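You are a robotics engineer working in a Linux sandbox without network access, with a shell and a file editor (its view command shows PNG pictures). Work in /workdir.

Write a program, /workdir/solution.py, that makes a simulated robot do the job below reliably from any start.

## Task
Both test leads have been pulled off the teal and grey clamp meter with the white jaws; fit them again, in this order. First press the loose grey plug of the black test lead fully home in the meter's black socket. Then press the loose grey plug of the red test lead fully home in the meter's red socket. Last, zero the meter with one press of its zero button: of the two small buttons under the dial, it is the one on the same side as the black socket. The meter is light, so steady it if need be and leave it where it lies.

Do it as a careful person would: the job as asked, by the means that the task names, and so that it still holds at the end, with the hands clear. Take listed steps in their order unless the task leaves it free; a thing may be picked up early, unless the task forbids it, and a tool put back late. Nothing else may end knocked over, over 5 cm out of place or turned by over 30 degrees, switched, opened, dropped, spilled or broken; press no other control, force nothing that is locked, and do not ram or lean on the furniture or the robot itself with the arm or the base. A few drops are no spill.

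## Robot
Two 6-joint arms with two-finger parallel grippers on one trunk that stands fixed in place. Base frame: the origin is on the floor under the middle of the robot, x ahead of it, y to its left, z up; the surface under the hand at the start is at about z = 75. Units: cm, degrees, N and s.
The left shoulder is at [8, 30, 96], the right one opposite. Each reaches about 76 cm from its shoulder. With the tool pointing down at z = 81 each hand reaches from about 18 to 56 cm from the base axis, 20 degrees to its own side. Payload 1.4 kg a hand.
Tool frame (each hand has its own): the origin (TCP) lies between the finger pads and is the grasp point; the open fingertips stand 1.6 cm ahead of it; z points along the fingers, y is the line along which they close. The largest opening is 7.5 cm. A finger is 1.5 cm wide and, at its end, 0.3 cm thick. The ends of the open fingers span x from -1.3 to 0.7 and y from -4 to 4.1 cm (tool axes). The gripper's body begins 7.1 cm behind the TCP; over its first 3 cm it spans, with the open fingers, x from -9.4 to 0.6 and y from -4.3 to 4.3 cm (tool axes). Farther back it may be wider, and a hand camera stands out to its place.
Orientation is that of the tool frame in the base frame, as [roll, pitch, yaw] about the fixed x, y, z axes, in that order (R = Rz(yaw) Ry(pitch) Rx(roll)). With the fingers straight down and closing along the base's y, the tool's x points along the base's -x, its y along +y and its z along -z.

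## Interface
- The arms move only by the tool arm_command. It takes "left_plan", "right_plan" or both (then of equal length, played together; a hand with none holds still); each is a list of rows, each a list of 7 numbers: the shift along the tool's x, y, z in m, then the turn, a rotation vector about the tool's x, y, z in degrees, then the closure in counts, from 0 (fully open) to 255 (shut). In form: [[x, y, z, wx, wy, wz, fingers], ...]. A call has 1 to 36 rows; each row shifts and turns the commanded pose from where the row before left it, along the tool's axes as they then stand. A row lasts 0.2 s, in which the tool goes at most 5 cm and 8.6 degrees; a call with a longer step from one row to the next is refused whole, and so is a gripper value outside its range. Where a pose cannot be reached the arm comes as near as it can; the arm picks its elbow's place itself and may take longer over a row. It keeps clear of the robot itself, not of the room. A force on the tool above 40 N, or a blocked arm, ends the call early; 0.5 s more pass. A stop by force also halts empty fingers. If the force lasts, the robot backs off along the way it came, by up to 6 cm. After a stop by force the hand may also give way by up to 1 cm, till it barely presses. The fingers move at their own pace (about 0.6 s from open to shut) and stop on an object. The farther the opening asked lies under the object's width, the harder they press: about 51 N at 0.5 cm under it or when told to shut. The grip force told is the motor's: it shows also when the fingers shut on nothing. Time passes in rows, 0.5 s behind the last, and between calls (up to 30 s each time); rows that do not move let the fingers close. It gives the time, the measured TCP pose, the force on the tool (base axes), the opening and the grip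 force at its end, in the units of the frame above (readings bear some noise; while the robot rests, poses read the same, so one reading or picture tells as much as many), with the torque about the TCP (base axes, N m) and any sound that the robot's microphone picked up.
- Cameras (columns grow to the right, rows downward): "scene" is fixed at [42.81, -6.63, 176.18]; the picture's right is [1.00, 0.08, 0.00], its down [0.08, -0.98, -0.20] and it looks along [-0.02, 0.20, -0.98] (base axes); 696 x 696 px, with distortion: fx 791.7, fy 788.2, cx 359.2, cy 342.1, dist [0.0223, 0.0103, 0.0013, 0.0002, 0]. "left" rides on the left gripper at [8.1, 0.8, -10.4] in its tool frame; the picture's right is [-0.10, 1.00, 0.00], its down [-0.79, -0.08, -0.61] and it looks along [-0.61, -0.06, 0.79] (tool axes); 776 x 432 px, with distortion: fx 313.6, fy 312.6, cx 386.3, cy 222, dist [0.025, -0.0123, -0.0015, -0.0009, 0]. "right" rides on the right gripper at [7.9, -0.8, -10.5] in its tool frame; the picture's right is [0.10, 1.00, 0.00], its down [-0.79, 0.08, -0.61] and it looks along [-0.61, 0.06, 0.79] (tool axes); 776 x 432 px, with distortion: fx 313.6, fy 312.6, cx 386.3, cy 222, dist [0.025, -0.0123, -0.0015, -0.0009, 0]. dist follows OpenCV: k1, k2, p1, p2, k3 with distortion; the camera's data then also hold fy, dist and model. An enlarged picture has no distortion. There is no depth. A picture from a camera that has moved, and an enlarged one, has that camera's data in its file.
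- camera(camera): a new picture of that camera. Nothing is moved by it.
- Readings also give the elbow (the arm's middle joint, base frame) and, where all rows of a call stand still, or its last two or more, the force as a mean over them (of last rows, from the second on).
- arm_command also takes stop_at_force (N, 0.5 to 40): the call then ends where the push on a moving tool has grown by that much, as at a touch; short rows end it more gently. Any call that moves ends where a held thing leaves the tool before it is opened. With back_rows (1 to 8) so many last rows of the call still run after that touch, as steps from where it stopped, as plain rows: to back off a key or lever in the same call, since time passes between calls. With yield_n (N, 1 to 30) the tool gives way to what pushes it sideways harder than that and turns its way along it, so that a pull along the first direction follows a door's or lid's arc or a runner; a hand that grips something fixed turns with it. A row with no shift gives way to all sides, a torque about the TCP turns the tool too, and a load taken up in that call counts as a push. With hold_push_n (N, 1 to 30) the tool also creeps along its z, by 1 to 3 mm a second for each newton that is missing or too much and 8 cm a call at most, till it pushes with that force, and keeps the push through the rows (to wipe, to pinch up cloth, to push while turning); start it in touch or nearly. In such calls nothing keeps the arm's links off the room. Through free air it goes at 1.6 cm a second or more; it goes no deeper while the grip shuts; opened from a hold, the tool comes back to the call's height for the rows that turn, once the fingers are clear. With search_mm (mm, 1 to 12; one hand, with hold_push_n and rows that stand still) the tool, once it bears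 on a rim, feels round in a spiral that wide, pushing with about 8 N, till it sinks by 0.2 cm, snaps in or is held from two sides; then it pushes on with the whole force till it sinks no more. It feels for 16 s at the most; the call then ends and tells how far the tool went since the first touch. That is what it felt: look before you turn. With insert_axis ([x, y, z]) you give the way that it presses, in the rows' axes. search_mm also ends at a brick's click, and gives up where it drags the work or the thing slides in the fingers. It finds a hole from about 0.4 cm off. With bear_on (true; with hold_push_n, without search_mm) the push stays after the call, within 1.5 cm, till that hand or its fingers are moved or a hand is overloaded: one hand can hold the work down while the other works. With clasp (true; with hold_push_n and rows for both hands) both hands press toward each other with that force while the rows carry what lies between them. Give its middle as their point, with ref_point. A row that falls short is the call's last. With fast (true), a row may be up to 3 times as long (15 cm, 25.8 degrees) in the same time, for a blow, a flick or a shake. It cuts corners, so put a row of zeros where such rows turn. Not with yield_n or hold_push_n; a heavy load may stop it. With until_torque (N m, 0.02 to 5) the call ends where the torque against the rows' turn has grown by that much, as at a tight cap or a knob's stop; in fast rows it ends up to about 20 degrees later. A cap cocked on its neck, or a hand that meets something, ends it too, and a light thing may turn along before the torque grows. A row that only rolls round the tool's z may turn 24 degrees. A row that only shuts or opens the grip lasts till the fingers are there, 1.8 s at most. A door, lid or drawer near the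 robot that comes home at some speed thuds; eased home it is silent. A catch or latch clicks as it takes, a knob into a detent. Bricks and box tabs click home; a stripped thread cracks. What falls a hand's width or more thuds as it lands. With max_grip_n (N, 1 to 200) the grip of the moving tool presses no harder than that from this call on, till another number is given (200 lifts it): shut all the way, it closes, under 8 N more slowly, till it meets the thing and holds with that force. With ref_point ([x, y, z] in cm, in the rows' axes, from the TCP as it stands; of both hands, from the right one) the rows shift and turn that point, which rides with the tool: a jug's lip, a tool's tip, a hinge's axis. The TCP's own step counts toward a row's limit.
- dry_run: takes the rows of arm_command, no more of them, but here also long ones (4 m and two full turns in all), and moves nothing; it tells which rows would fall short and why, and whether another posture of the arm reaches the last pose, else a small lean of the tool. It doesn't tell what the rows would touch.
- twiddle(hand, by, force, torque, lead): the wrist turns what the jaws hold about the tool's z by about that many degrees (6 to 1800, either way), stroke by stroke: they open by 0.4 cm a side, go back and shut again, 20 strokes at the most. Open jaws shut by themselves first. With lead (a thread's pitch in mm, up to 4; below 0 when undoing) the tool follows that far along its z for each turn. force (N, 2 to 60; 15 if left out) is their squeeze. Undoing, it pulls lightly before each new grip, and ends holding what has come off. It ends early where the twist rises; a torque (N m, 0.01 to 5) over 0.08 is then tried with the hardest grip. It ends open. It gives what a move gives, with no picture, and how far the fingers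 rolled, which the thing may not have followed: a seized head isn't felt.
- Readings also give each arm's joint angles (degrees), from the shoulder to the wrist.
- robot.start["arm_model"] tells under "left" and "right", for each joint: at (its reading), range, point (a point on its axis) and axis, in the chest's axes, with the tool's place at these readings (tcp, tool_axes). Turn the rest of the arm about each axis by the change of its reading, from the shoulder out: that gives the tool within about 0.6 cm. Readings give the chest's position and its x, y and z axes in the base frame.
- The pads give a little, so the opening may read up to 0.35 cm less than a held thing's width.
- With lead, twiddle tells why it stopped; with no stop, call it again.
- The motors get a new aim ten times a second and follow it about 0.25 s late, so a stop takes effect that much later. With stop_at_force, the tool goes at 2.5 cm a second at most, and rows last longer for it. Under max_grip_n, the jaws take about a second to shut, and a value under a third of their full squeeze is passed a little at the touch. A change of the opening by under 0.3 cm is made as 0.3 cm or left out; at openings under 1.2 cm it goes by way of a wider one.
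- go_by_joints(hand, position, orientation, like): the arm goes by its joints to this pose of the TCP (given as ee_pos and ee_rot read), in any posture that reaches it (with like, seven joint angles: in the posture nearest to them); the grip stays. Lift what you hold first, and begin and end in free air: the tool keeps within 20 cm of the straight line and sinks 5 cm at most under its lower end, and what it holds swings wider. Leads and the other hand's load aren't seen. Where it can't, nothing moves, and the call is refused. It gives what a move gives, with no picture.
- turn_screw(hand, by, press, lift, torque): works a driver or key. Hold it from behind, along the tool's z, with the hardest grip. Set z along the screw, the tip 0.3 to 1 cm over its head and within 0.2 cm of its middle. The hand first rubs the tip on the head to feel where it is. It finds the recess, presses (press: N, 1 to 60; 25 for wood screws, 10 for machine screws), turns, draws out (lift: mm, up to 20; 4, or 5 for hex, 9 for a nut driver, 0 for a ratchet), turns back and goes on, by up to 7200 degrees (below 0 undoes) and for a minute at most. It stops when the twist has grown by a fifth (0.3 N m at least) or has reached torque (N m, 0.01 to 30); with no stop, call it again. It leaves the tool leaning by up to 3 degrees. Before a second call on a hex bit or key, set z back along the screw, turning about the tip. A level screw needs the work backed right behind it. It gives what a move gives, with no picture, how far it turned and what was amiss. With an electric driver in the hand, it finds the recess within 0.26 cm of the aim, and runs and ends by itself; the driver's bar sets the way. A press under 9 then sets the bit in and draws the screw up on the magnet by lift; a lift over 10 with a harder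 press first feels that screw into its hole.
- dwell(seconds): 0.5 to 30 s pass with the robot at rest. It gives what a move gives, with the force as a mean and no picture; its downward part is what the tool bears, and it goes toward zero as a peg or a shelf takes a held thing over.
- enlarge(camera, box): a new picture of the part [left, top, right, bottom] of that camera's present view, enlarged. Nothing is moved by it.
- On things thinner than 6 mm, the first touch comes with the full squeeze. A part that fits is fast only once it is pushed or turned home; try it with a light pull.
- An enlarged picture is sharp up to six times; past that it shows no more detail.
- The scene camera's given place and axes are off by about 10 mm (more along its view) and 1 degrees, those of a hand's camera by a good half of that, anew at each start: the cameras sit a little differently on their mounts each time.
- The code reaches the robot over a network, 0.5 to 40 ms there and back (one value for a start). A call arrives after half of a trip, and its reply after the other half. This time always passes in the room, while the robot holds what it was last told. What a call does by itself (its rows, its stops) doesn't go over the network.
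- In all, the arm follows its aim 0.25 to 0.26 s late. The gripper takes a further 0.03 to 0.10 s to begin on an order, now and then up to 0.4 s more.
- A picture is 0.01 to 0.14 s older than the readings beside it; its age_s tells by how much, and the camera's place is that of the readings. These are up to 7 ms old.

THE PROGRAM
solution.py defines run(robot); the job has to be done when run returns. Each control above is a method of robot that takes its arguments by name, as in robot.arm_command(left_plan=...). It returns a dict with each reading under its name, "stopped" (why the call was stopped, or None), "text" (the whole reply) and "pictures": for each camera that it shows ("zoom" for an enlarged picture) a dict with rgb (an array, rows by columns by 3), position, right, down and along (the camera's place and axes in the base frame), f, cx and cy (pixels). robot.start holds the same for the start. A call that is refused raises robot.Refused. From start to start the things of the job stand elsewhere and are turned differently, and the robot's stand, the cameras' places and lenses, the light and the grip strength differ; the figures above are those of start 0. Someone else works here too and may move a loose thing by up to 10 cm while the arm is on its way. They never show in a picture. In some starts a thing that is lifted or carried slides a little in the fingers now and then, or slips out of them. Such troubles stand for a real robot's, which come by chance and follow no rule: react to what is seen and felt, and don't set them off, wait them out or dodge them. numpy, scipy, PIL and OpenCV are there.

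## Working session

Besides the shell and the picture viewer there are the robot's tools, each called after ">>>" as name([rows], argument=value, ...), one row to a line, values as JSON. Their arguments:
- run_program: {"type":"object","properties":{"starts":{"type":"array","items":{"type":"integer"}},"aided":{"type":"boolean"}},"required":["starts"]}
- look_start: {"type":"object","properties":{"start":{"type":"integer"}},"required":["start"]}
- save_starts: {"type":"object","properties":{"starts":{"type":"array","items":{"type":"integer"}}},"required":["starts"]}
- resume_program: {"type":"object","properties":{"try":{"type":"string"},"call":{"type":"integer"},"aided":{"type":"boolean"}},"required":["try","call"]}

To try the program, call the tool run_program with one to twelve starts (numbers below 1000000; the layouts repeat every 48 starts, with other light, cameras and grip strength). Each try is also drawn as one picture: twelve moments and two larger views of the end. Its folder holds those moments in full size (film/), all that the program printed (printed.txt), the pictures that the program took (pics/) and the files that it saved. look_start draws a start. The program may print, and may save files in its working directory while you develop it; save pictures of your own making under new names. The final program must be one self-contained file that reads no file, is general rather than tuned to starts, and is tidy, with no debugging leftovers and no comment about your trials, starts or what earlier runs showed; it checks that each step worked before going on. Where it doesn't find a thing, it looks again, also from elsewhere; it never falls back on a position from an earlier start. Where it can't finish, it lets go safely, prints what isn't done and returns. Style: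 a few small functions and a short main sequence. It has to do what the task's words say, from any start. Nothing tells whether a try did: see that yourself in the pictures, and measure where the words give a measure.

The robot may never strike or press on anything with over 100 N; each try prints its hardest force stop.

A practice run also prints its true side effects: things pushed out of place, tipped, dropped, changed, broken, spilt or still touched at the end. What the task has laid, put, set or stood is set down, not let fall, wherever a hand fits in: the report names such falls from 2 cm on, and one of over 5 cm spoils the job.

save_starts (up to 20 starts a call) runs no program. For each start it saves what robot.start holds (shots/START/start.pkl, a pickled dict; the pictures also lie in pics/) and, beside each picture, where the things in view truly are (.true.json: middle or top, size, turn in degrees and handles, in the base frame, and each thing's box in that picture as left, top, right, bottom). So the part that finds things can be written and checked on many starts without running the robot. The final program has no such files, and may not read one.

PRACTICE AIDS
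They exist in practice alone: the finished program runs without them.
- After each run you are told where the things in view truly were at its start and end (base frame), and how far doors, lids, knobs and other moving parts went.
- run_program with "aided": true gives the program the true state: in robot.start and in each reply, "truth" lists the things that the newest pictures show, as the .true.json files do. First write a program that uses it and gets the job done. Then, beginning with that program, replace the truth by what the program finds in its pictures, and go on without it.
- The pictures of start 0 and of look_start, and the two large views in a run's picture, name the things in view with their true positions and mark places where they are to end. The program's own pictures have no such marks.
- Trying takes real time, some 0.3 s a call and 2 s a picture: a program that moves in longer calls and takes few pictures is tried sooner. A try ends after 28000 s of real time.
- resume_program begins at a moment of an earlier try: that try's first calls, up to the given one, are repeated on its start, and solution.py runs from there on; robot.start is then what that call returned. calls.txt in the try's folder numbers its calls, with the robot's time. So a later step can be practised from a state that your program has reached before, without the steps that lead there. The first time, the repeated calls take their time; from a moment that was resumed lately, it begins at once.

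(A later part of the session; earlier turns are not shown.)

```bash
cd /workdir; cat dev/p6_job.py
```

```text
# ---------------------------------------------------------------- looking and reaching

class Bench:
    """The cameras, the arms, and what is known, has been done, is being tried, and has failed;
    `meter` is the meter's pose for the scene camera, `meters` that for each arm, and `home` where it has to stay."""

    def __init__(self, robot):
        self.link = Link(robot)
        self.scene, self.arms = Camera(self.link, "scene"), {side: Arm(self.link, side) for side in SHOULDER}
        self.meter = self.home = self.spots = self.plug = self.lead = self.hindrance = None
        self.meters, self.seated, self.zeroed, self.hauls, self.trying, self.failed = {}, {}, False, 0, {}, []

    def doubt(self, what, poses):
        """A cost on poses like those that have failed."""
        return sum(8 * ramp(degrees_between(poses, T), 45, 0) for name, T in self.failed if name == what)

    def seated_parts(self):
        return [apply(seat, part) for colour, seat in self.seated.items() for part in PLUGS[colour].values()]

    def solids(self, meter):
        return meter_solids(meter) + [solid for colour, seat in self.seated.items() for solid in plug_solids(colour, meter @ seat)]

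    def set_drift(self, arm, drift):
        arm.drift = np.clip(drift, -4, 4)
        self.meters[arm.side] = frame(self.meter[:3, 3] + arm.drift, arm.lean @ self.meter[:3, :3])

    def sight_meter(self, arm):
        """Find the meter with the camera of a hand that hovers over it."""
        target = Target(arm, THE_METER, self.meters[arm.side], self.seated_parts())
        self.set_drift(arm, (target.pose - self.meter)[:3, 3])
        self.meters[arm.side], arm.lean = target.pose, turn(np.degrees(np.cross(self.meter[:3, 2], target.pose[:3, 2])))
        return target

    def park(self, arm):
        """Take an arm out of the way, by a detour if it would sweep the other one."""
        rest, other = tool((25, 45 * arm.outward, 94), 35 * arm.outward, 15), self.arms[OTHER[arm.side]]

        def cost(via):
            path = np.vstack([route(arm.side, arm.aim, via), route(arm.side, via, rest)])
            gaps = apart(limb(arm.side, path, arm.gap), limb(other.side, other.pose, other.gap))
            return np.maximum(3.5 - gaps, 0).sum() + (0.2 * norm(via - arm.aim) + shortfall(leeway(arm.side, via), 5)) * (norm(via - arm.aim) > 0)

        for goal in min(shifted(arm.aim, block((0, -5), np.array([0, 10, 20]) * arm.outward, (0, 8, 16))), key=cost), rest:
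            if norm((arm.aim - goal)[:3, 3]) > 3:
                arm.travel(goal)

    def use(self, side):
        self.park(self.arms[OTHER[side]])
        return self.arms[side]

    def rehearse(self, *moves):
        """Whether the robot can take its arms, one after the other, along these paths."""
        paths = {side: [arm.aim] for side, arm in self.arms.items()}
        for arm, path in moves:
            paths[arm.side] += list(path[np.linspace(0, len(path) - 1, min(len(path), 11)).astype(int)])
            paths[OTHER[arm.side]] += paths[OTHER[arm.side]][-1:] * min(len(path), 11)
        left, right = (arm.plan(paths[side][1:]) for side, arm in self.arms.items())
        return "short by" not in self.link.call("dry_run", **left, **right)["text"]

    def on_ray(self, pose, height):
        """The scene camera tells distances poorly, so a pose is moved along its ray to a known height."""
        eye = self.scene.told[:3, 3]
        return frame(eye + (pose[:3, 3] - eye) * (height - eye[2]) / (pose[2, 3] - eye[2]), pose[:3, :3])

    def find(self, thing, covers=()):
        """Search with the scene camera, then with the camera of each hand."""
        pose = self.scene.hunt(thing, (31, 55), (-24, 0, 24), 12, covers)
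        if pose is not None and thing is THE_METER:
            return self.on_ray(pose, thing.height)
        if pose is not None:
            on_meter = clearance(balls(self.on_ray(pose, TABLE + 1.5)[None, :3, 3]), meter_solids(self.meter)[:1]) < -0.3
            return self.on_ray(pose, TABLE + 3.1 * on_meter + pose[2, 3] - underside(thing.name, pose))
        for arm in self.arms.values():
            if pose is None:
                arm.travel(tool((30, 24 * arm.outward, 98), -45 * arm.outward, 5))
                pose = arm.hunt(thing, (24, 40, 56), np.array([-8, 8, 24]) * arm.outward, 8, covers)
                self.park(arm)
        return need(pose, f"the {thing.name} {'' if thing is THE_METER else 'plug '}is not to be seen")

    def survey(self):
        """With the hands clear, find the meter and see which plugs sit in it."""
        for arm in self.arms.values():
            if not arm.calibrated:
                arm.calibrate()
            self.park(arm)
        meter = None if self.meter is None else self.scene.recognise(THE_METER, self.meter, 4.5)
        self.meter = self.find(THE_METER) if meter is None else self.on_ray(meter, THE_METER.height)
        for arm in self.arms.values():
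            self.set_drift(arm, arm.drift)
        if "pop" in self.link.sounds and self.seated:
            for colour in [colour for colour in self.seated if not self.shows_seated(colour)] or list(self.seated)[-1:]:
                del self.seated[colour]
        self.link.sounds = ""

    def note_home(self):
        """Where the meter lies just before anything is touched is where it has to stay."""
        if self.home is None:
            meter = self.scene.recognise(THE_METER, self.meter, 11)
            self.home = self.meter if meter is None else self.on_ray(meter, THE_METER.height)

    def strayed(self):
        meter, home = self.meter, self.meter if self.home is None else self.home
        return meter is not None and bool(norm(apply(meter - home, 9.8 * X)[:2]) > 3.7 or degrees_between(level(meter), level(home)) > 22)

    def shows_seated(self, colour):
        seat = self.meter @ self.seated[colour]
        plug = self.scene.follow(THE_PLUG[colour], seat)
        return plug is not None and norm((self.on_ray(plug, seat[2, 3]) - seat)[:3, 3]) < 0.5

    def find_plug(self, colour):
        self.plug = plug = self.find(THE_PLUG[colour], [apply(self.meter, part) for part in self.seated_parts()])
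        self.spots = bare_spots(self.scene.look(block((22, 62), (-32, 32), (TABLE,)), 0))
        self.lead = read_lead(self.scene.look(plug[None, :3, 3], 24), colour, plug, self.meter)
        self.hindrance = hindrance(self, colour, self.lead)
        return plug, self.lead


def check_hold(arm):
    """Make sure that the plug is still in the fingers, and see whether it has shifted there since it was taken."""
    need(arm.gap > 0.25, "the plug has left the fingers")
    model, guess, taken = plug_model(arm.colour, shaded=True), arm.pose @ arm.held, arm.pose @ arm.taken
    view = arm.look(apply(guess, THE_PLUG[arm.colour].corners), 1.0)
    pose, share, count = best_fit(view, model, [guess], REACHES[2:], slack=(0.08, 0.05, 0.08, 0.6, 0.8, 2), prior=taken)
    for least, slip, swing in (0.7, 0.4, 0), (0.5, 0.8, 18):
        if share < least or norm((pose - taken)[:3, 3]) > 0.25 and not swing:
            starts = [*pose @ frame(slip * np.array([X, -X, Z, -Z])), *pose @ frame(R=turn(np.unique(swing * np.array([Y, -Y, Z, -Z]), axis=0)))]
            other = best_fit(view, model, starts, REACHES[1:], slack=(slip, 0.1, slip, 2, 4 + swing / 3, 5 + swing / 3), prior=taken)
            if other[1] > 0.6 and other[1] * other[2] > 1.15 * share * count:
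                pose, share, count = other
                arm.taken = inv(arm.pose) @ pose
    need(share > 0.2, "the plug has turned in the fingers")
    if share > 0.5:
        arm.held = inv(arm.pose) @ pose


class Target:
    """A thing that one hand's camera keeps in sight; riders are parts that go with it and hide some of it."""

    def __init__(self, arm, thing, guess, riders=(), turns=()):
        self.arm, self.thing, self.pose, self.riders, self.keeps_twist = arm, thing, guess, riders, False
        pose = arm.recognise(thing, guess, 6, self.load(), riders, turns)
        if pose is None and thing is THE_METER:
            arm.travel(hover(arm.side, hover(arm.side, arm.aim, 3), 3))
            pose = arm.hunt(thing, guess[0, 3] + np.array([-6, 6]), guess[1, 3] + np.array([-6, 6]), 6, self.load(), riders)
        if pose is None:
            arm.drift = arm.drift / 2
        self.update(pose)

    def load(self):
        return [apply(self.arm.pose @ self.arm.held, part) for part in PLUGS[self.arm.colour].values()] if self.arm.colour else []

    def update(self, pose):
        need(pose, f"the {'meter' if self.thing is THE_METER else 'plug'} is not where it was")
        self.pose = pose @ frame(R=spin(self.keeps_twist * bearing(pose[:3, :3].T @ self.pose[:3, 0]), Z))

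    def follow(self):
        if self.arm.colour:
            check_hold(self.arm)
        self.update(self.arm.follow(self.thing, self.pose, self.load(), self.riders))


def close_in(target, place, way, stages):
    """Bring the tool along way toward place(), both in the target's frame, correcting by sight at each stage's distance to its tolerance;
    gives the spot that the fingertips are then to go to."""
    arm, lag = target.arm, None
    for distance, tolerance in stages:
        for attempt in range(10):
            goal, direction = target.pose @ frame(-distance * way) @ place(), target.pose[:3, :3] @ way
            miss = apply(goal, TIP) - apply(arm.pose, TIP)
            ahead, aside, askew = miss @ direction, norm(np.cross(miss, direction)), degrees_between(goal, arm.pose)
            need(askew < 40, "the target has turned")
            if lag is None or ahead + distance < 0.75 * stages[-1][0] - 0.2 or aside > 0.6 or askew > 4 + attempt / 2:
                arm.settle(shifted(goal, min(distance - 1.8, 0) * direction), direction)
                lag = (arm.aim - arm.pose)[:3, 3] @ direction
            elif ahead > 0.4 or aside > tolerance * (1 + attempt / 8):
                arm.nudge(miss - min(ahead, 0) * direction)
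                need((arm.aim - arm.pose)[:3, 3] @ direction < lag + 1.8, "something is in the hand's way")
            else:
                break
            target.follow()
        else:
            raise Trouble("the hand does not come to its place")
    return apply(goal, TIP) + distance * direction


# ---------------------------------------------------------------- the steps of the job

def reach_for(bench, colour, plug, lead):
    """Bring a hand over the plug, choosing the grasp anew from what its camera shows."""
    sides = [choose_puller(bench, colour, plug, lead)] if lacking(colour, lead) > 0 else list(SHOULDER)
    plugs, targets, arm = {side: shifted(plug, bench.arms[side].drift) for side in sides}, {}, None

    def effort(grasp):
        return grasp.cost + (degrees_between(plugs[grasp.side] @ grasp.tool, arm.pose) / 50 if arm is bench.arms[grasp.side] else 4)

    for _ in range(5):
        grasp = need(min(grasps(bench, colour, plugs, lead), key=effort, default=None), "no hand can take the plug")
        side, bench.trying = grasp.side, {colour + grasp.side: grasp.tool}
        if arm is bench.arms[side] and degrees_between(plugs[side] @ grasp.tool, arm.pose) < 25:
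            return targets[side], grasp
        arm = bench.use(side)
        arm.opening = grasp.opening
        arm.travel(hover(side, plugs[side] @ grasp.tool))
        targets[side] = Target(arm, THE_PLUG[colour], plugs[side], turns=RESTING)
        bench.set_drift(arm, (targets[side].pose - plug)[:3, 3])
        plugs = {name: targets[name].pose if name in targets else frame(pose[:3, 3], targets[side].pose[:3, :3]) for name, pose in plugs.items()}
    raise Trouble("the plug looks different from every side")


def take(target, grasp):
    """Close in on a plug and shut the fingers on it."""
    arm, by_barrel = target.arm, grasp.sequel == "seat"
    arm.opening, target.keeps_twist = grasp.opening, by_barrel
    arm.advance(close_in(target, lambda: grasp.tool, grasp.way, [(2.3, 0.15)]), 0 if by_barrel else 0.2)
    planned = inv(grasp.shut)
    seen = planned @ grasp.tool @ inv(arm.pose) @ target.pose
    arm.grip(0)
    for _ in range(2):
        if by_barrel and arm.gap > 1.08:
            arm.grip(arm.gap + 0.5)
            arm.grip(0)
    need(0.8 < arm.gap <= 1.08 if by_barrel else 0.3 < arm.gap < 1.6, "the fingers did not shut on the plug alone")
    pitch = spin(turn_of(seen[:3, :3] @ planned[:3, :3].T)[1], Y)
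    arm.held = arm.taken = frame(planned[:3, 3] + (seen - planned)[:3, 3] * [1, 0, 1], pitch @ planned[:3, :3])
    arm.colour = target.thing.name


def hold_meter(bench, arm, hold):
    arm.opening, bench.trying["hold"] = 7.5, hold
    arm.travel(hover(arm.side, bench.meters[arm.side] @ hold, HOVER + 1))
    arm.advance(close_in(bench.sight_meter(arm), lambda: hold, -Z, [(3.2, 0.25)]), 0)
    arm.grip(0)
    need(arm.gap > 3, "the fingers did not shut on the meter")


def put_back(bench):
    """Slide the meter back if the stiff leads have dragged it off."""
    bench.hauls += 1
    arm = bench.use(min(SHOULDER, key=lambda side: choose_haul(bench, side)[0]))
    cost, hold, goal = choose_haul(bench, arm.side)
    need(cost < HOPELESS, "no hand can take hold of the meter")
    hold_meter(bench, arm, hold)
    arm.play(steps(arm.aim, shifted(goal, arm.drift) @ inv(shifted(level(bench.meter), arm.drift)) @ arm.aim, 0.7, 2.5))
    arm.release()


def draw_lead(bench, arm, plug, lead):
    """Draw more of a pinned lead out from under the meter, while the other hand steadies the meter."""
    helper, drift = bench.arms[OTHER[arm.side]], (arm.aim @ arm.held - plug)[:3, 3]
    helper.opening = 7.5

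    def clear(hold, wait, shift):
        wait, hold = shifted(wait, drift), bench.meter @ hold
        hold = shifted(hold, 2 * unit((wait - hold)[:3, 3]))
        return bench.rehearse((arm, wait[None]), (helper, route(helper.side, helper.aim, shifted(hold, HOVER * Z))),
                              (helper, hold[None]), (arm, between(wait, shift @ wait, np.linspace(0, 1, 5))))

    cost, hold, wait, shift = choose_pull(bench, arm.side, arm.colour, arm.held, plug, lead, clear)
    need(cost < HOPELESS, "the other hand has no room to steady the meter")
    arm.play(steps(arm.aim, shifted(wait, drift), 1.0, 4))
    hold_meter(bench, helper, hold)
    arm.slide(shift[:3, 3], 0.7)
    arm.slide(-2 * unit(shift[:3, 3]))
    bench.lead = lead._replace(free=lead.free + lacking(arm.colour, lead))
    helper.release()
    bench.park(helper)


def hand_over(bench, giver, lead):
    """Hold the plug up by its tail, and take it by its barrel with the other hand."""
    taker = bench.arms[OTHER[giver.side]]
    taker.opening = 2.2

    def clear(plug, grasp):
        way_in = route(taker.side, taker.aim, plug @ frame(8 * Z) @ grasp)
        return apart(limb(taker.side, way_in, 2.2), limb(giver.side, plug @ inv(giver.held), 0.7)).min() > 4 and bench.rehearse(
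            (giver, route(giver.side, giver.aim, plug @ inv(giver.held))), (taker, way_in), (taker, plug @ frame(np.outer((4, 0, -1), Z)) @ grasp))

    cost, plug, grasp = choose_meeting(bench, giver.side, giver.colour, giver.held, lead, clear)
    need(cost < HOPELESS, "the hands cannot meet")
    bench.trying["meeting"] = plug
    giver.travel(plug @ inv(giver.held), 3.0)
    check_hold(giver)
    plug = giver.pose @ giver.held
    taker.travel(plug @ frame(8 * Z) @ grasp, 2.5)
    target = Target(taker, THE_PLUG[giver.colour], plug, [apply(inv(giver.held), part) for part in finger_parts(giver.gap).values()])
    bench.set_drift(taker, giver.drift + (target.pose - plug)[:3, 3])
    take(target, Grasp(0, taker.side, 2.2, grasp, grasp, -Z, "seat"))
    giver.way, taker.way = giver.pose[:3, 2], None
    giver.release()
    bench.park(giver)
    return taker


def carry(bench, arm, lead, straight):
    """Bring the held plug over its socket, choosing its turn anew from what the camera shows, and a slight slant if that helps
    the arm to reach; gives the meter in sight and the seat."""
    meter, slants = None, np.array([0, -4, 4, -8, 8])
    for _ in range(5):
        check_hold(arm)
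        costs, seats = seat_costs(bench, arm.side, arm.colour, arm.held @ frame(R=spin(slants, Y)), lead, straight)
        seats = seats @ frame(R=spin(-slants, Y))[:, None]
        turning = degrees_between(meter.pose @ seats, arm.pose @ arm.held) if meter else 0
        cost, seat = cheapest(costs + 0.9 * abs(slants)[:, None] + np.minimum(turning / 8, 12), seats)
        need(cost < HOPELESS, "the socket is out of reach with this grasp")
        over = hover(arm.side, bench.meters[arm.side] @ seat @ inv(arm.held), 4.5)
        if meter and degrees_between(over, arm.pose) < 25 and norm((over - arm.pose)[:3, 3]) < 5.5:
            return meter, seat
        arm.travel(over, 3.0)
        meter = bench.sight_meter(arm)
    raise Trouble("the meter does not stay in its place")


def push_in(meter, seat):
    """Line the plug up with its socket and push, a few times over. The camera tells poorly how near the plug is,
    so it is pushed if it shows in line with the socket; one that misses comes to rest on the face, which tells the camera's error."""
    arm, error = meter.arm, 0.09
    sight = unit((seat @ inv(arm.held) @ arm.mount @ arm.lens - seat)[:3, 3])
    for _ in range(4):
        place = shifted(seat, error * sight)
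        arm.advance(close_in(meter, lambda: place @ inv(arm.held), -Z, [(1.8, 0.4), (0.65, 0.12)]), 0.5)
        for force, tolerance in (17, 0.27), (22, 0.16), (26, 0.16):
            meter.follow()
            base = (inv(meter.pose) @ arm.pose @ arm.held)[:3, 3]
            if norm(np.cross(base - seat[:3, 3] - 0.12 * Z, sight)) > tolerance:
                break
            arm.press(arm.held[:3, 3], force)
        error = np.clip(base[2] / sight[2], -0.5, 0.5) if base[2] < 0.2 else 0.1 - error
        arm.slide(2 * Z, 0.5)


def insert(bench, meter, seat):
    """True once the held plug has snapped home."""
    arm = meter.arm
    if arm.until("snap", lambda: push_in(meter, seat)):
        bench.seated[arm.colour] = level(seat)
        arm.release()
        return True
    bench.failed.append((arm.colour + " seat", seat))
    arm.rise(HOVER * Z)
    return False


def fit_plug(bench, colour):
    plug, lead = bench.find_plug(colour)
    target, grasp = reach_for(bench, colour, plug, lead)
    bench.note_home()
    take(target, grasp)
    arm, lift = target.arm, first_lift(target.pose, lead)
    straight = heading_of(arm.pose)[None] + lead.ease
    arm.rise(lift)
    check_hold(arm)
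    if lacking(colour, lead) > 0:
        draw_lead(bench, arm, frame(plug[:3, 3] + lift, (arm.pose @ arm.held)[:3, :3]), lead)
    else:
        arm.rise(1.4 * lift)
    need(grasp.sequel != "lay down", "the plug has to be put down and taken anew")
    if grasp.sequel == "hand over":
        arm, straight = hand_over(bench, arm, lead), None
    start = arm.aim
    need(any(insert(bench, *carry(bench, arm, lead, straight)) for _ in range(2)), "the plug does not snap home")
    arm.withdraw(start)


def zero_meter(bench):
    arm, meter = bench.use(min(SHOULDER, key=lambda side: choose_press(bench, side)[0])), None
    arm.opening = 0
    for _ in range(3):
        cost, press = choose_press(bench, arm.side)
        need(cost < HOPELESS, "the zero button is out of reach")
        bench.trying["press"] = press
        if meter is None or degrees_between(meter.pose @ press, arm.pose) > 20:
            arm.travel(hover(arm.side, bench.meters[arm.side] @ press))
            meter = bench.sight_meter(arm)
    bench.zeroed = arm.until("click", lambda: arm.tap(close_in(meter, lambda: press, -Z, [(3.5, 0.5), (1.0, 0.2)])))
    arm.flinch()
    need(bench.zeroed, "the zero button does not click")


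def lay_down(bench, arm):
    """Stand the held plug on the bench, lowering it until it is borne."""
    rest, height = choose_rest(bench, arm), min(7, bench.lead.free / 3)
    bench.failed.append(("rest", rest))
    arm.rise(max(0.5, rest[2, 3] + height - arm.pose[2, 3]) * Z)
    arm.travel(shifted(rest, height * Z), 3.0)
    arm.settle(rest, -Z)
    for _ in range(8):
        height = arm.pose[2, 3]
        arm.nudge(-0.6 * Z)
        if height - arm.pose[2, 3] < 0.25:
            return


def let_go(bench):
    """Leave both hands empty and clear of the work."""
    for arm in sorted(bench.arms.values(), key=lambda arm: arm.colour is not None):
        for step in (lambda: arm.colour and arm.gap > 0.25 and lay_down(bench, arm), arm.release, lambda: arm.opening < 7.5 and arm.grip(7.5), lambda: bench.park(arm)):
            for _ in range(3):
                try:
                    step()
                    break
                except Trouble as trouble:
                    print(f"While letting go, {trouble}.")


def still_to_do(bench):
    """What is left to do, in order: each step's name and its function."""
    steps_left = [("slide the meter back", put_back)] * bench.strayed()
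    steps_left += [(f"fit the {colour} plug", partial(fit_plug, colour=colour)) for colour in PLUGS if colour not in bench.seated]
    return steps_left + [("zero the meter", zero_meter)] * (not bench.zeroed)


def run(robot):
    bench = Bench(robot)
    for _ in range(18):
        try:
            bench.survey()
            todo = [step for _, step in still_to_do(bench) if step is not put_back or bench.hauls < 5]
            if not todo:
                break
            todo[0](bench)
        except Trouble as trouble:
            print(f"Starting this step again: {trouble}.")
            bench.failed += bench.trying.items()
        bench.trying = {}
        let_go(bench)
    if still_to_do(bench):
        print("Not done: " + ", ".join(name for name, _ in still_to_do(bench)) + ".")
```

```bash
cd /workdir; cat dev/p4_arm.py; cat dev/p1_geom.py
```

```text
# ---------------------------------------------------------------- the arms

SHOULDER = {"left": np.array([6.0, 30, 96]), "right": np.array([6.0, -30, 96])}
OTHER = {"left": "right", "right": "left"}
LINKS, HAND, WRIST_BEND = np.array([26.39, 25.22, 7.39]), np.array([4.4, 0, 16.72]), 13.78
LIMITS = np.array([[-120, -80, 0, -84, -80, -113], [120, 100, 150, 84, 80, 113]])
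PLAY = np.array([0.7, 1.6, 1.2, 1.6, 1.4, 1.2])
STIFFNESS = np.array([1.4, 1.35, 1.35, 0.135, 0.135, 0.1])
DOWN = np.diag([-1.0, 1, -1])
TIP = np.array([0.69, 0, 1.45])
HOVER = 6.0
TRUNK = [(np.eye(4), (-50, -60, 0), (18, 60, 86.2), 0)] + [(frame(place), -96 * Z, 0 * Z, 8) for place in SHOULDER.values()]


def tool(origin, heading, tilt=0.0, roll=0.0):
    """A pose with the fingers down, leaning by tilt toward heading, that is, away from the hand's camera."""
    return frame(origin, spin(heading, Z) @ spin(tilt, -Y) @ spin(roll, X) @ DOWN)


def heading_of(T):
    return bearing(np.cross(T[..., :3, 1], Z))


def joints_of(side, T):
    """Swing, shoulder, elbow, and the wrist's pitch, yaw and roll for a tool pose; the elbow is 0 if out of reach."""
    upper, fore, short = LINKS
    wrist = apply(T, -HAND) - SHOULDER[side]
    R = spin(bearing(wrist), -Z) @ T[..., :3, :3]
    pitch, yaw = np.arctan2(R[..., 0, 2], R[..., 2, 2]) % (2 * np.pi), np.arcsin(np.clip(R[..., 1, 2], -1, 1))
    out, up = norm(wrist[..., :2], axis=-1) - 2 - short * np.sin(pitch), wrist[..., 2] - short * np.cos(pitch)
    elbow = np.arccos(np.clip((out ** 2 + up ** 2 - upper ** 2 - fore ** 2) / (2 * upper * fore), -1, 1))
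    shoulder = np.arctan2(out, up) - np.arctan2(fore * np.sin(elbow), upper + fore * np.cos(elbow))
    bend, roll = pitch - shoulder - elbow - np.radians(WRIST_BEND), np.arctan2(R[..., 1, 0], R[..., 1, 1])
    return np.stack([bearing(wrist), *np.degrees([shoulder, elbow, bend, yaw, roll])], -1)


def skeleton(side, joints):
    """The elbow and the two joints of the wrist."""
    slopes = np.cumsum(joints[..., 1:4] + WRIST_BEND * Z, -1)
    return apply(frame(SHOULDER[side], spin(joints[..., 0], Z)), np.cumsum(spin(slopes, Y) @ Z * LINKS[:, None], -2) + 2 * X)


def pose_at(side, joints):
    R = spin(joints[..., 0], Z) @ spin(joints[..., 1:4].sum(-1) + WRIST_BEND, Y) @ spin(joints[..., 4], -X) @ spin(joints[..., 5], Z)
    return frame(skeleton(side, joints)[..., 2, :] + R @ HAND, R)


def levers(side, T, point):
    """How a point of the tool moves for a degree of each joint."""
    joints = joints_of(side, T)
    return 10 * (apply(pose_at(side, joints + 0.1 * np.eye(6)), point) - apply(pose_at(side, joints), point))


def trunk_room(T):
    return clearance(balls(apply(T, [(7.8, 0, -11), (-3.9, 0, -6.4), (-1.6, 0, -1.1)]), (1.5, 5.2, 2.6)), TRUNK)


def leeway(side, T):
    """Degrees to the nearest joint limit, or their like to full stretch and to the trunk; the camera meets the forearm before the wrist's own limit."""
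    q = joints_of(side, T)
    stretch = 195 * (0.992 - np.cos(np.radians(q[..., 2] / 2)))
    return np.min([np.minimum(q - LIMITS[0], LIMITS[1] - q).min(-1), stretch, 72 + abs(q[..., 5]) / 4 - q[..., 3], 3 * trunk_room(T) - 3], 0)


def roomy_shift(side, T, shift):
    """This shift of the tool, with as much of a shift aside as the joints ask."""
    asides = block((-1, -0.5, 0, 0.5, 1), (-1, -0.5, 0, 0.5, 1), (0,)) * 0.7 * norm(shift)
    return shift + asides[(leeway(side, shifted(T, shift + asides)).clip(max=8) - norm(asides, axis=1)).argmax()]


def hover(side, T, height=HOVER):
    """Above a tool pose, and back from it as it leans, so that the camera has the place in sight."""
    return shifted(T, roomy_shift(side, T, height * Z - 4 * T[:3, 2] * [1, 1, 0]))


def between(A, B, share):
    step = turn_of(A[:3, :3].T @ B[:3, :3])
    return frame(A[:3, 3] + np.multiply.outer(share, B[:3, 3] - A[:3, 3]), A[:3, :3] @ spin(share, step))


def steps(A, B, length, rotation=6.0):
    count = max(norm(B[:3, 3] - A[:3, 3]) / length, degrees_between(A, B) / rotation, 1e-6)
    return list(between(A, B, np.linspace(0, 1, int(np.ceil(count)) + 1)[1:]))


def paced(path, length, rotation):
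    """Poses along a path, evenly spaced by at most length and rotation, with a gentle start and end."""
    sizes = np.maximum(norm(np.diff(path[:, :3, 3], axis=0), axis=1) / length, degrees_between(path[1:], path[:-1]) / rotation) + 1e-6
    ends = np.cumsum([0, *sizes])
    paces = np.cumsum([0.4] + [1] * int(ends[-1]) + [0.5, 0.2])
    places = np.interp(paces * ends[-1] / paces[-1], ends, np.arange(len(ends))).clip(0, len(sizes) - 1e-9)
    return [between(path[int(place)], path[int(place) + 1], place % 1) for place in places]


def route(side, A, B):
    """The way from one pose to another by the joints, clear of the trunk and never lower than the straight way."""
    start, end = joints_of(side, np.array([A, B]))
    shares = np.linspace(0, 1, int(abs(end - start).max() / 2) + 3)[1:-1]
    path = pose_at(side, start + shares[:, None] * (end - start))
    path[:, 2, 3] = np.maximum(path[:, 2, 3], A[2, 3] + shares * (B[2, 3] - A[2, 3]))
    path[:, 0, 3] += np.maximum(0, min(2.5, trunk_room(A), trunk_room(B)) - trunk_room(path))
    return np.array([A, *path, B])


class Arm(Camera):
    """One arm with its camera: `aim` is the commanded pose, `pose` the one that is read, `held` that of a plug in the fingers,
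    and `drift` and `lean` how things lie for this arm, compared with what the scene camera shows."""

    def __init__(self, link, side):
        super().__init__(link, side)
        self.side, self.outward, self.opening = side, np.sign(SHOULDER[side][1]), 7.5
        self.mount, self.calibrated, self.senses, self.drift, self.lean = np.eye(4), False, np.ones(6), np.zeros(3), np.eye(3)
        self.way = self.colour = self.held = self.taken = self.awaited = None
        self.aim = self.tool_pose(link.start)
        self.lens = inv(self.aim) @ self.told
        self.read(link.start)

    def tool_pose(self, reply):
        return frame(reply[self.side + "_ee_pos"], Rotation.from_euler("xyz", reply[self.side + "_ee_rot"], degrees=True).as_matrix())

    def read(self, reply):
        self.reply, self.pose, self.gap = reply, self.tool_pose(reply), reply[self.side + "_finger_gap"]
        self.told, self.fix = self.pose @ self.lens, self.pose @ self.mount @ inv(self.pose)
        self.hidden = [apply(self.pose, part) for part in finger_parts(self.gap).values()]

    def plan(self, poses):
        path, closure = np.array([self.aim, *poses]), int(np.clip(round(255 * (1 - self.opening / 7.5)), 0, 255))
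        return {self.side + "_plan": [[*map(float, step[:3, 3] / 100), *map(float, turn_of(step[:3, :3])), closure] for step in inv(path[:-1]) @ path[1:]]}

    def play(self, poses, **options):
        """Run through poses, one row each."""
        need(not self.awaited or self.awaited not in self.link.sounds, "the awaited sound has come")
        for first in range(0, len(poses), 36):
            self.read(self.link.call("arm_command", **self.plan(poses[first:first + 36]), **options))
            stopped, short = self.reply["stopped"], "short by" in self.reply["text"]
            self.aim = self.pose if stopped or short else poses[first:first + 36][-1]
            need(not stopped, f"the {self.side} arm has {stopped}")
            need(not short or norm((poses[-1] - self.pose)[:3, 3]) < 4 and degrees_between(poses[-1], self.pose) < 12, "a pose is out of reach")

    def until(self, sound, action):
        """Do something, but move no more once the sound is heard; tells whether it was."""
        self.awaited, self.link.sounds = sound, self.link.sounds.replace(sound, "")
        try:
            action()
        except Trouble:
            if sound not in self.link.sounds:
                raise
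        finally:
            self.awaited = None
        return sound in self.link.sounds

    def slide(self, shift, length=1.5):
        self.play(steps(self.aim, shifted(self.aim, shift), length))

    def travel(self, goal, length=4.0):
        self.play(paced(route(self.side, self.aim, goal), length, 2 * length))
        if norm(self.aim[:3, 3] - self.pose[:3, 3]) > 3.5 or degrees_between(self.aim, self.pose) > 9:
            self.aim = self.pose

    def rise(self, shift):
        """Go up by a shift, and by as much more as the hand has been bearing down."""
        self.slide(roomy_shift(self.side, self.aim, shift) + max(0, self.pose[2, 3] - self.aim[2, 3] - 0.5) * Z)

    def settle(self, goal, way):
        """Come to rest at goal with every joint's friction taken up as for going on along way."""
        aim = self.aim @ inv(self.pose) @ goal
        joints, further = joints_of(self.side, np.array([aim, shifted(aim, way)]))
        rates = further - joints + [0.15, 0.06, 0.15, -0.06, 0, 0.5]
        self.way, self.senses = way, np.sign(rates - 0.3 * np.sign(rates[0]) * np.eye(6)[4])
        before = pose_at(self.side, joints - self.senses * PLAY)
        above = shifted(before, min(0, (self.aim - before)[:3, 3] @ way + 1) * way)
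        self.play(steps(self.aim, above, 1.5) + steps(above, before, 1.5) + [before, *between(before, aim, np.array([0.4, 0.7, 0.9, 1, 1]))])

    def nudge(self, shift, length=0.5):
        """Shift the fingertips after settling, without turning any joint back."""
        joints = joints_of(self.side, self.aim)
        trials = pose_at(self.side, joints + np.diag(self.senses))
        effects = np.hstack([apply(trials, TIP) - apply(self.aim, TIP), 0.035 * turn_of(trials[:, :3, :3] @ self.aim[:3, :3].T)])
        goal = pose_at(self.side, joints + self.senses * nnls(effects.T, np.append(shift, np.zeros(3)))[0])
        self.play(steps(self.aim, goal, length) + [goal])

    def grip(self, opening):
        self.opening = opening
        self.play([self.aim] * 3)

    def release(self):
        """Open a little, and back off the way the hand came."""
        self.colour = self.held = None
        if self.opening == 0 and self.gap > 0.2:
            self.grip(min(7.5, 1.2 * self.gap + 0.6))
        if self.way is not None:
            way, self.way, start = self.way, None, self.pose
            self.slide(-(HOVER - 1) * way, 1.0)
            for _ in range(2):
                gone = (start - self.pose)[:3, 3] @ way
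                if gone < HOVER - 1:
                    self.rise((gone - HOVER) * way)

    def withdraw(self, pose):
        """Open wide and go back over an earlier pose, which sheds a lead that has wound round a finger since."""
        self.grip(7.5)
        self.travel(shifted(pose, roomy_shift(self.side, pose, 3 * Z)))

    def press(self, point, force):
        """Bear straight down with a point of the tool, winding each joint up by as much as it gives under that force; then ease off."""
        aim, joints = joints_of(self.side, np.array([self.aim, self.pose]))
        wound = joints - force * levers(self.side, self.pose, point)[:, 2] / np.radians(100) / STIFFNESS
        self.play(list(pose_at(self.side, np.vstack([np.linspace(aim, wound, 20)[1:], [wound] * 3, np.linspace(wound, joints, 12)[1:]]))))

    def advance(self, spot, beyond):
        """Bring the fingertips on to a spot, aiming somewhat beyond it."""
        for _ in range(2):
            miss = spot - apply(self.pose, TIP)
            if miss @ self.way > 0.2:
                self.nudge(miss + beyond * self.way, 0.3)

    def tap(self, spot):
        """Bring the fingertips near a spot in small steps, then lower them in tiny ones by the shoulder alone, so that they do not skid."""
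        for _ in range(8):
            miss = spot - apply(self.pose, TIP)
            if miss @ self.way > 0.5:
                self.nudge(miss - max(miss @ self.way - 0.3, 0.38) * self.way)
        for _ in range(36):
            self.play([self.dipped(self.aim, 0.1)])

    def flinch(self):
        """Snatch the fingertips up by the shoulder alone, so that they do not scrape."""
        self.play(steps(self.aim, self.dipped(self.pose, -7), 14, 25), fast=True)

    def dipped(self, pose, degrees):
        return pose_at(self.side, joints_of(self.side, pose) + degrees * np.eye(6)[1])

    def calibrate(self):
        """Find how the camera sits on its mount from the fingertips it shows, over a few backgrounds if need be."""
        self.opening, fits = 2.6, []
        for x, y, heading in ((33, 20, -30), (30, 12, -50), (38, 10, -30), (28, 26, 0)):
            if all(share < 0.85 for share, _ in fits):
                self.travel(tool((x, y * self.outward, 91), heading * self.outward, 5))
                self.fix, self.hidden = np.eye(4), []
                view = self.look(apply(self.pose, block((-1, 0.7), (-1.3, 1.3), (-0.5, 1.45))), 1.8)
                starts = self.pose @ frame(np.array([0 * X, 0.8 * X, -0.8 * X, 0.6 * Y, -0.6 * Y]))
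                pose, share, _ = best_fit(view, finger_model(self.gap), starts, (1.0, 0.8, 0.5, 0.3, 0.2, 0.1, 0.05),
                                          slack=(1, 1, 1, 0.3, 0.3, 0.3), prior=self.pose)
                fits.append((share, inv(pose) @ self.pose))
        self.mount, self.calibrated = max(fits, key=lambda pair: pair[0])[1], True
"""Fits both test leads to the clamp meter, black before red, and then presses its zero button."""
from functools import partial
from itertools import product
from typing import Callable, NamedTuple

import cv2
import numpy as np
from scipy.optimize import least_squares, nnls
from scipy.spatial.transform import Rotation

X, Y, Z = np.eye(3)
inv, norm = np.linalg.inv, np.linalg.norm


class Trouble(Exception):
    """A step did not work this time."""


def need(value, trouble):
    if value is None or isinstance(value, (bool, np.bool_)) and not value:
        raise Trouble(trouble)
    return value


# ---------------------------------------------------------------- geometry (cm, degrees; poses may come in stacks)

def unit(v):
    return v / norm(v, axis=-1, keepdims=True)


def turn(vector):
    return Rotation.from_rotvec(np.reshape(vector, (-1, 3)), degrees=True).as_matrix().reshape(*np.shape(vector), 3)


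def spin(degrees, axis):
    return turn(np.multiply.outer(degrees, axis))


def turn_of(R):
    return Rotation.from_matrix(R).as_rotvec(degrees=True)


def frame(origin=(0, 0, 0), R=np.eye(3)):
    T = np.zeros((*np.broadcast_shapes(np.shape(origin)[:-1], R.shape[:-2]), 4, 4))
    T[..., :3, :3], T[..., :3, 3], T[..., 3, 3] = R, origin, 1
    return T


def apply(T, points):
    origin = T[..., :3, 3] if np.ndim(points) == 1 else T[..., None, :3, 3]
    return np.asarray(points, float) @ T[..., :3, :3].swapaxes(-1, -2) + origin


def shifted(T, by):
    return frame(T[..., :3, 3] + by, T[..., :3, :3])


def level(T):
    """The same place and heading, with z straight up."""
    return frame(T[:3, 3], spin(bearing(T[:3, 0]), Z))


def angle(a, b):
    return np.degrees(np.arccos(np.clip((unit(a) * unit(b)).sum(-1), -1, 1)))


def degrees_between(A, B):
    return np.degrees(np.arccos(np.clip(((A * B)[..., :3, :3].sum((-1, -2)) - 1) / 2, -1, 1)))


def bearing(v):
    return np.degrees(np.arctan2(v[..., 1], v[..., 0]))


def ramp(value, zero, one):
    return np.clip((value - zero) / (one - zero), 0, 1)


def grid(*axes):
    """Every combination of the values, one array for each axis."""
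    return np.array(list(product(*axes)), float).T


def balls(points, radius=0.0):
    return np.concatenate([points, np.broadcast_to(radius, points.shape[:-1])[..., None]], -1)


def clearance(things, solids):
    """The gap between balls and solids, which are boxes with rounded edges: pose, lowest corner, highest corner, radius."""
    gaps = np.full(things.shape[:-2], np.inf)
    for pose, low, high, radius in solids:
        local = apply(inv(pose), things[..., :3])
        beyond = np.maximum(low - local, local - high)
        gaps = np.minimum(gaps, (norm(np.maximum(beyond, 0), axis=-1) + np.minimum(beyond.max(-1), 0) - things[..., 3]).min(-1) - radius)
    return gaps


def apart(a, b):
    a, b = a[..., :, None, :], b[..., None, :, :]
    return (norm(a[..., :3] - b[..., :3], axis=-1) - a[..., 3] - b[..., 3]).min((-1, -2))
```

```bash
cd /workdir; cat dev/t20.py; grep -n "def bare_spots" -A22 dev/p3_vision.py; cat dev/s.sh; ls runs | tail -30
```

```text
# offline planner over all layouts
exec(open('/workdir/dev/dbg.py').read())
S={**pickle.load(open('dev/scene0.pkl','rb')),**pickle.load(open('dev/scene1.pkl','rb'))}
class B:
    def __init__(s,m): s.meter=m; s.seated={}; s.failed=[]; s.meters={k:m for k in SHOULDER}; s.arms={k:type('A',(),{'drift':0*Z}) for k in SHOULDER}
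    def solids(s,m): return meter_solids(m)+[x for c,seat in s.seated.items() for x in plug_solids(c,m@seat)]
    def doubt(s,k,T): return 0
def tl(T): return np.degrees(np.arcsin(-T[2,0]))
for s in map(int,sys.argv[1:]):
    q,cast,o=S[s]; v=View(q,cast,np.eye(4)); b=B(o['meter']); line=f'{s:2d}'; t0=time.time()
    for c in PLUGS:
        P=o[c].copy(); P[2,3]+=TABLE-apply(P,THE_PLUG[c].corners)[:,2].min(); lead=read_lead(v,c,P,b.meter); b.hindrance=hindrance(b,c,lead)
        line+=f' | {c[0]} l{angle(P[:3,2],Z):.0f} e{lead.ease:.0f}'; sides=list(SHOULDER); nb=None
        if lead.free<99: line+=f' PIN{lead.free:.0f}/{lacking(c,lead):.0f}'
        sides=[choose_puller(b,c,P,lead)] if lacking(c,lead)>0 else list(SHOULDER)
        G=grasps(b,c,{k:P for k in sides},lead)
        if not G: line+=' NONE'; continue
        g=G[0]; line+=f' {g.cost:.0f} {g.side[0]} {g.sequel[:4]} t{tl(P@g.tool):.0f} r{degrees_between(g.tool,g.shut):.0f}'; side=g.side; held=inv(g.shut); st=heading_of(P@g.shut)[None]+lead.ease
        if lacking(c,lead)>0:
            cost,hold,wait,sh=choose_pull(b,side,c,held,shifted(P,first_lift(P,lead)),lead); line+=f' PULL {cost:.0f} x{hold[0,3]:.0f} turn{degrees_between(wait,P@g.shut):.0f} {sh[:3,3].round()}'
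        if g.sequel=='hand over':
            cost,pl,take=choose_meeting(b,g.side,c,held,lead); side=OTHER[side]; held=inv(take); st=None; line+=f' M{cost:.0f} f{int(take[0,0]>0)}'
        cost,seat=cheapest(*seat_costs(b,side,c,held[None],lead,st)); b.seated[c]=seat
        line+=f' seat {cost:.0f} y{bearing(seat[:3,0]):.0f} t{tl(b.meter@seat@inv(held)):.0f} L{lead_costs(c,lead,seat[None])[0]:.0f}'
    cost,p,side=min(((*choose_press(b,sd),sd) for sd in SHOULDER),key=lambda t:t[0])
    print(line,f'| z {cost:.0f} {side[0]} t{tl(b.meter@p):.0f} {time.time()-t0:.0f}s',flush=True)
351:def bare_spots(view):
352-    """Places on the bench with nothing thicker than a lead around them."""
353-    places = block(np.arange(24, 56, 2), np.arange(-30, 31, 2), (TABLE,))
354-    scale = view.scale(places.mean(0))
355-    wood = cv2.blur(colours(view.rgb)["wood"], (int(1.5 * scale),) * 2) > 0.45
356-    room = cv2.distanceTransform(wood.astype(np.uint8), cv2.DIST_L2, 5) / scale
357-    columns, rows = np.clip(view.project(places), 0, view.size - 1).astype(int).T
358-    return places[room[rows, columns] >= min(5.5, room[rows, columns].max() - 1)]
359-
360-
361-class Link:
362-    """The robot's controls, with a record of what its microphone has picked up."""
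363-
364-    def __init__(self, robot):
365-        self.robot, self.start, self.sounds = robot, robot.start, ""
366-
367-    def call(self, control, **arguments):
368-        try:
369-            reply = getattr(self.robot, control)(**arguments)
370-        except self.robot.Refused as refusal:
371-            raise Trouble(f"the robot refused: {refusal}")
372-        self.sounds += " " + str(reply.get("heard") or "")
373-        return reply
# summary of a run's log
for d in "$@"; do echo "== $d"; grep -E '^ *[0-9]+ +[0-9.]+ [A-Z]|  text|File|Error' runs/$d/log.txt | grep -v -E 'MOUNT|text stops so far|text stopped in|HEARD snap|REHEARSE True|DONE|BEGIN zero|TAP' | sed -E 's/  */ /g; s/z\[[^]]*\] (h-?[0-9]+ )(\[.*)?/\1/; s/anchor \[[^]]*\] //; s/free inf //; s/lacks -inf //; s/spots [0-9]+//; s/Starting this step again/AGAIN/; s/^ ?([0-9]+) [0-9.]+ /\1 /' | awk '{if($2=="PRESS"||$2=="TAKEN"||$2=="INSERT"||$2=="HEARD"||$2=="CARRY"||$2=="END"||$2=="BEGIN"){printf " | %s",$0}else printf "\n%s",$0}END{print ""}' | cut -c1-${W:-260} | head -${N:-40}; done
027_start3
027_start9
028_start21
028_start23
028_start26
028_start27
028_start28
028_start29
028_start30
028_start31
028_start32
028_start33
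028_start34
028_start35
029_start2
029_start26
029_start3
029_start9
030_start36
030_start37
030_start38
030_start39
030_start40
030_start41
030_start42
030_start43
030_start44
030_start45
030_start46
030_start47
```

```bash
cd /workdir; ls runs/030_start42; W=260 N=40 sh dev/s.sh 030_start42 030_start45 030_start36| grep -v REHEARSE
```

```text
calls.txt
film
film.png
log.pkl
log.txt
pics
printed.txt
solution.py
== 030_start42

13 SURVEY [51.27 -5.39 78.1 ] h90 
22 PLUG black [33.78 6.98 75.04] h140 ease 6 
24 GRASP right seat [36.39 6.98 75.19] h138 cost 1.5 flip 1 h-42 t27 r7 right 0 | 31 TAKEN 1.01 | 38 CARRY yaw 84 sl0 h-7 t22 r-0 | 51 PRESS 16 | 54 PRESS 21 | 59 INSERT True
64 SURVEY [51.21 -5.38 78.1 ] h90 
73 PLUG red [ 30.74 -10.36 75.5 ] h118 ease 46 
75 GRASP right hand over [ 32.89 -10.8 75.82] h116 cost 32.8 flip 0 h116 t7 r0 right 0 | 87 TAKEN 0.55 | 90 BEGIN hand_over
92 STOPPED stopped in row 1 (right hand): the held thing left the tool; the commanded pose is now the measured one | 92 HEARD thud
92 PRINT AGAIN: the right arm has stopped in row 1 (right hand): the held thing left the tool; the commanded pose is now the measured one.
98 SURVEY [51.21 -5.38 78.1 ] h90 
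162 PRINT AGAIN: the red plug is not to be seen.
163 SURVEY [51.21 -5.38 78.1 ] h90 
227 PRINT AGAIN: the red plug is not to be seen.
228 SURVEY [51.21 -5.38 78.1 ] h90 
292 PRINT AGAIN: the red plug is not to be seen.
293 SURVEY [51.21 -5.38 78.1 ] h90 
357 PRINT AGAIN: the red plug is not to be seen.
358 SURVEY [51.21 -5.38 78.1 ] h90 
422 PRINT AGAIN: the red plug is not to be seen.
423 SURVEY [51.21 -5.38 78.1 ] h90 
464 LATE
== 030_start45

13 SURVEY [54. -7.5 78.1] h93 
22 PLUG black [32.4 -8.69 75.02] h10 ease -139 
24 GRASP right seat [34.01 -8.7 75.08] h10 cost 32.5 flip 0 h10 t28 r-1 right 0 | 31 TAKEN 0.99 | 38 CARRY yaw -120 sl0 h-24 t27 r-1 | 54 PRESS 16 | 59 INSERT True
64 SURVEY [54.07 -7.46 78.1 ] h94 
73 PLUG red [ 46.45 -17.16 75.02] h-87 ease -67 
75 GRASP right lay down [ 48.01 -17.19 75.17] h-86 cost 45.1 flip 0 h-86 t4 r-1 right 0 | 81 TAKEN 0.96
84 PRINT AGAIN: the plug has to be put down and taken anew. | 84 BEGIN lay_down
99 SURVEY [54.07 -7.47 78.1 ] h94 
108 PLUG red [ 39.86 -18.08 75.01] h-93 ease -65 
110 GRASP right lay down [ 41.63 -17.76 74.37] h-94 cost 45.0 flip 1 h86 t9 r-1 right 0 | 116 TAKEN 0.99
119 PRINT AGAIN: the plug has to be put down and taken anew. | 119 BEGIN lay_down
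133 SURVEY [54.07 -7.47 78.1 ] h94 
166 PLUG red [ 46.44 -16.67 74.8 ] h-92 ease -66 
168 GRASP right lay down [ 45.25 -13.58 74.82] h-88 cost 51.4 flip 1 h92 t44 r-0 right 10 | 174 TAKEN 0.99
177 PRINT AGAIN: the plug has to be put down and taken anew. | 177 BEGIN lay_down
191 SURVEY [54.07 -7.47 78.1 ] h94 
200 PLUG red [34.72 -8.09 75.08] h-58 ease -80 
202 GRASP left lay down [35.54 -9.61 75.76] h-60 cost 45.2 flip 0 h-59 t12 r-7 right 0 | 208 TAKEN 0.96
211 PRINT AGAIN: the plug has to be put down and taken anew. | 211 BEGIN lay_down
225 SURVEY [54.07 -7.47 78.1 ] h94 
234 PLUG red [40.48 -4.23 75.07] h-64 ease -96 
236 GRASP left lay down [41.97 -5.92 75.9 ] h-65 cost 49.7 flip 0 h-65 t39 r-2 right 0 | 242 TAKEN 0.96
245 PRINT AGAIN: the plug has to be put down and taken anew. | 245 BEGIN lay_down
258 SURVEY [54.07 -7.47 78.1 ] h94 
267 PLUG red [40.8 -4.19 75.06] h-75 ease -86 
269 GRASP right lay down [42.85 -3.96 75.64] h-74 cost 53.9 flip 1 h106 t13 r2 right 0 | 275 TAKEN 0.96
278 PRINT AGAIN: the plug has to be put down and taken anew. | 278 BEGIN lay_down
291 SURVEY [54.07 -7.46 78.1 ] h94 
300 PLUG red [40.77 0.89 75.06] h-85 ease -36 
302 GRASP left lay down [42.25 -0.52 75.42] h-87 cost 54.4 flip 0 h-87 t2 r-1 right 0 | 310 TAKEN 0.96
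313 PRINT AGAIN: the plug has to be put down and taken anew. | 313 BEGIN lay_down
327 SURVEY [54.07 -7.46 78.1 ] h94 
338 PLUG red [32.42 4.35 75.54] h-93 ease -30 
340 GRASP left lay down [33.76 3.08 76.04] h-95 cost 55.4 flip 0 h-95 t16 r-0 right 0
360 PRINT AGAIN: the hand does not come to its place.
365 SURVEY [54.07 -7.46 78.1 ] h94 
376 PLUG red [32.42 4.35 75.54] h-93 ease -31 
382 GRASP right lay down [34.39 4.9 75.44] h-93 cost 61.2 flip 1 h87 t4 r-0 right 0 | 390 TAKEN 0.54
393 PRINT AGAIN: the plug has to be put down and taken anew. | 393 BEGIN lay_down
== 030_start36

13 SURVEY [52.87 -4.31 78.1 ] h91 
22 PLUG black [43.38 -4.59 75.18] h-3 ease -135 
24 GRASP left seat [41.73 -5.57 75.83] h-4 cost 11.4 flip 0 h-9 t30 r17 right 10 | 31 TAKEN 0.98 | 38 CARRY yaw 174 sl0 h-96 t47 r1 | 55 PRESS 16 | 61 INSERT True
66 SURVEY [52.76 -4.35 78.1 ] h90 
75 PLUG red [34.55 -8.58 75.05] h145 ease 34 
77 GRASP right seat [ 33.18 -11.09 75.62] h146 cost 17.1 flip 1 h-34 t31 r-2 right 10 | 84 TAKEN 0.98
91 PRINT AGAIN: the socket is out of reach with this grasp. | 91 BEGIN lay_down
107 SURVEY [52.76 -4.35 78.1 ] h90 
116 PLUG red [34.37 -9.72 75.24] h-177 ease 8 
120 GRASP right lay down [ 32.24 -11.87 75.67] h-175 cost 53.4 flip 1 h5 t-4 r-0 right 0 | 126 TAKEN 0.56
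129 PRINT AGAIN: the plug has to be put down and taken anew. | 129 BEGIN lay_down
143 SURVEY [52.76 -4.35 78.1 ] h90 
152 PLUG red [ 35.88 -13.33 75.2 ] h-177 ease 16 
156 GRASP left lay down [ 33.98 -14.29 76.23] h-177 cost 55.4 flip 1 h1 t-3 r-10 right 0 | 162 TAKEN 0.58
165 PRINT AGAIN: the plug has to be put down and taken anew. | 165 BEGIN lay_down
177 SURVEY [52.76 -4.35 78.1 ] h90 
186 PLUG red [35.9 -5.04 75.09] h176 ease 5 
188 GRASP left lay down [34.04 -5.93 75.73] h175 cost 49.0 flip 1 h-4 t9 r2 right 10 | 194 TAKEN 0.97
197 PRINT AGAIN: the plug has to be put down and taken anew. | 197 BEGIN lay_down
210 SURVEY [52.76 -4.35 78.1 ] h90 
219 PLUG red [36.67 -9.01 75.1 ] h-170 ease 3 
221 PRINT AGAIN: the plug is not where it was.
224 SURVEY [52.76 -4.35 78.1 ] h90 
233 PLUG red [36.67 -9.01 75.1 ] h-170 ease 3 
235 GRASP left seat [ 34.71 -10.08 75.82] h-171 cost 39.7 flip 1 h9 t42 r-8 right 10 | 243 TAKEN 0.95 | 250 CARRY yaw 6 sl0 h-87 t38 r1 | 266 PRESS 16 | 271 INSERT True
275 SURVEY [52.81 -4.46 78.1 ] h90  | 288 HEARD click
293 SURVEY [52.8 -4.46 78.1 ] h90  | 293 END
```

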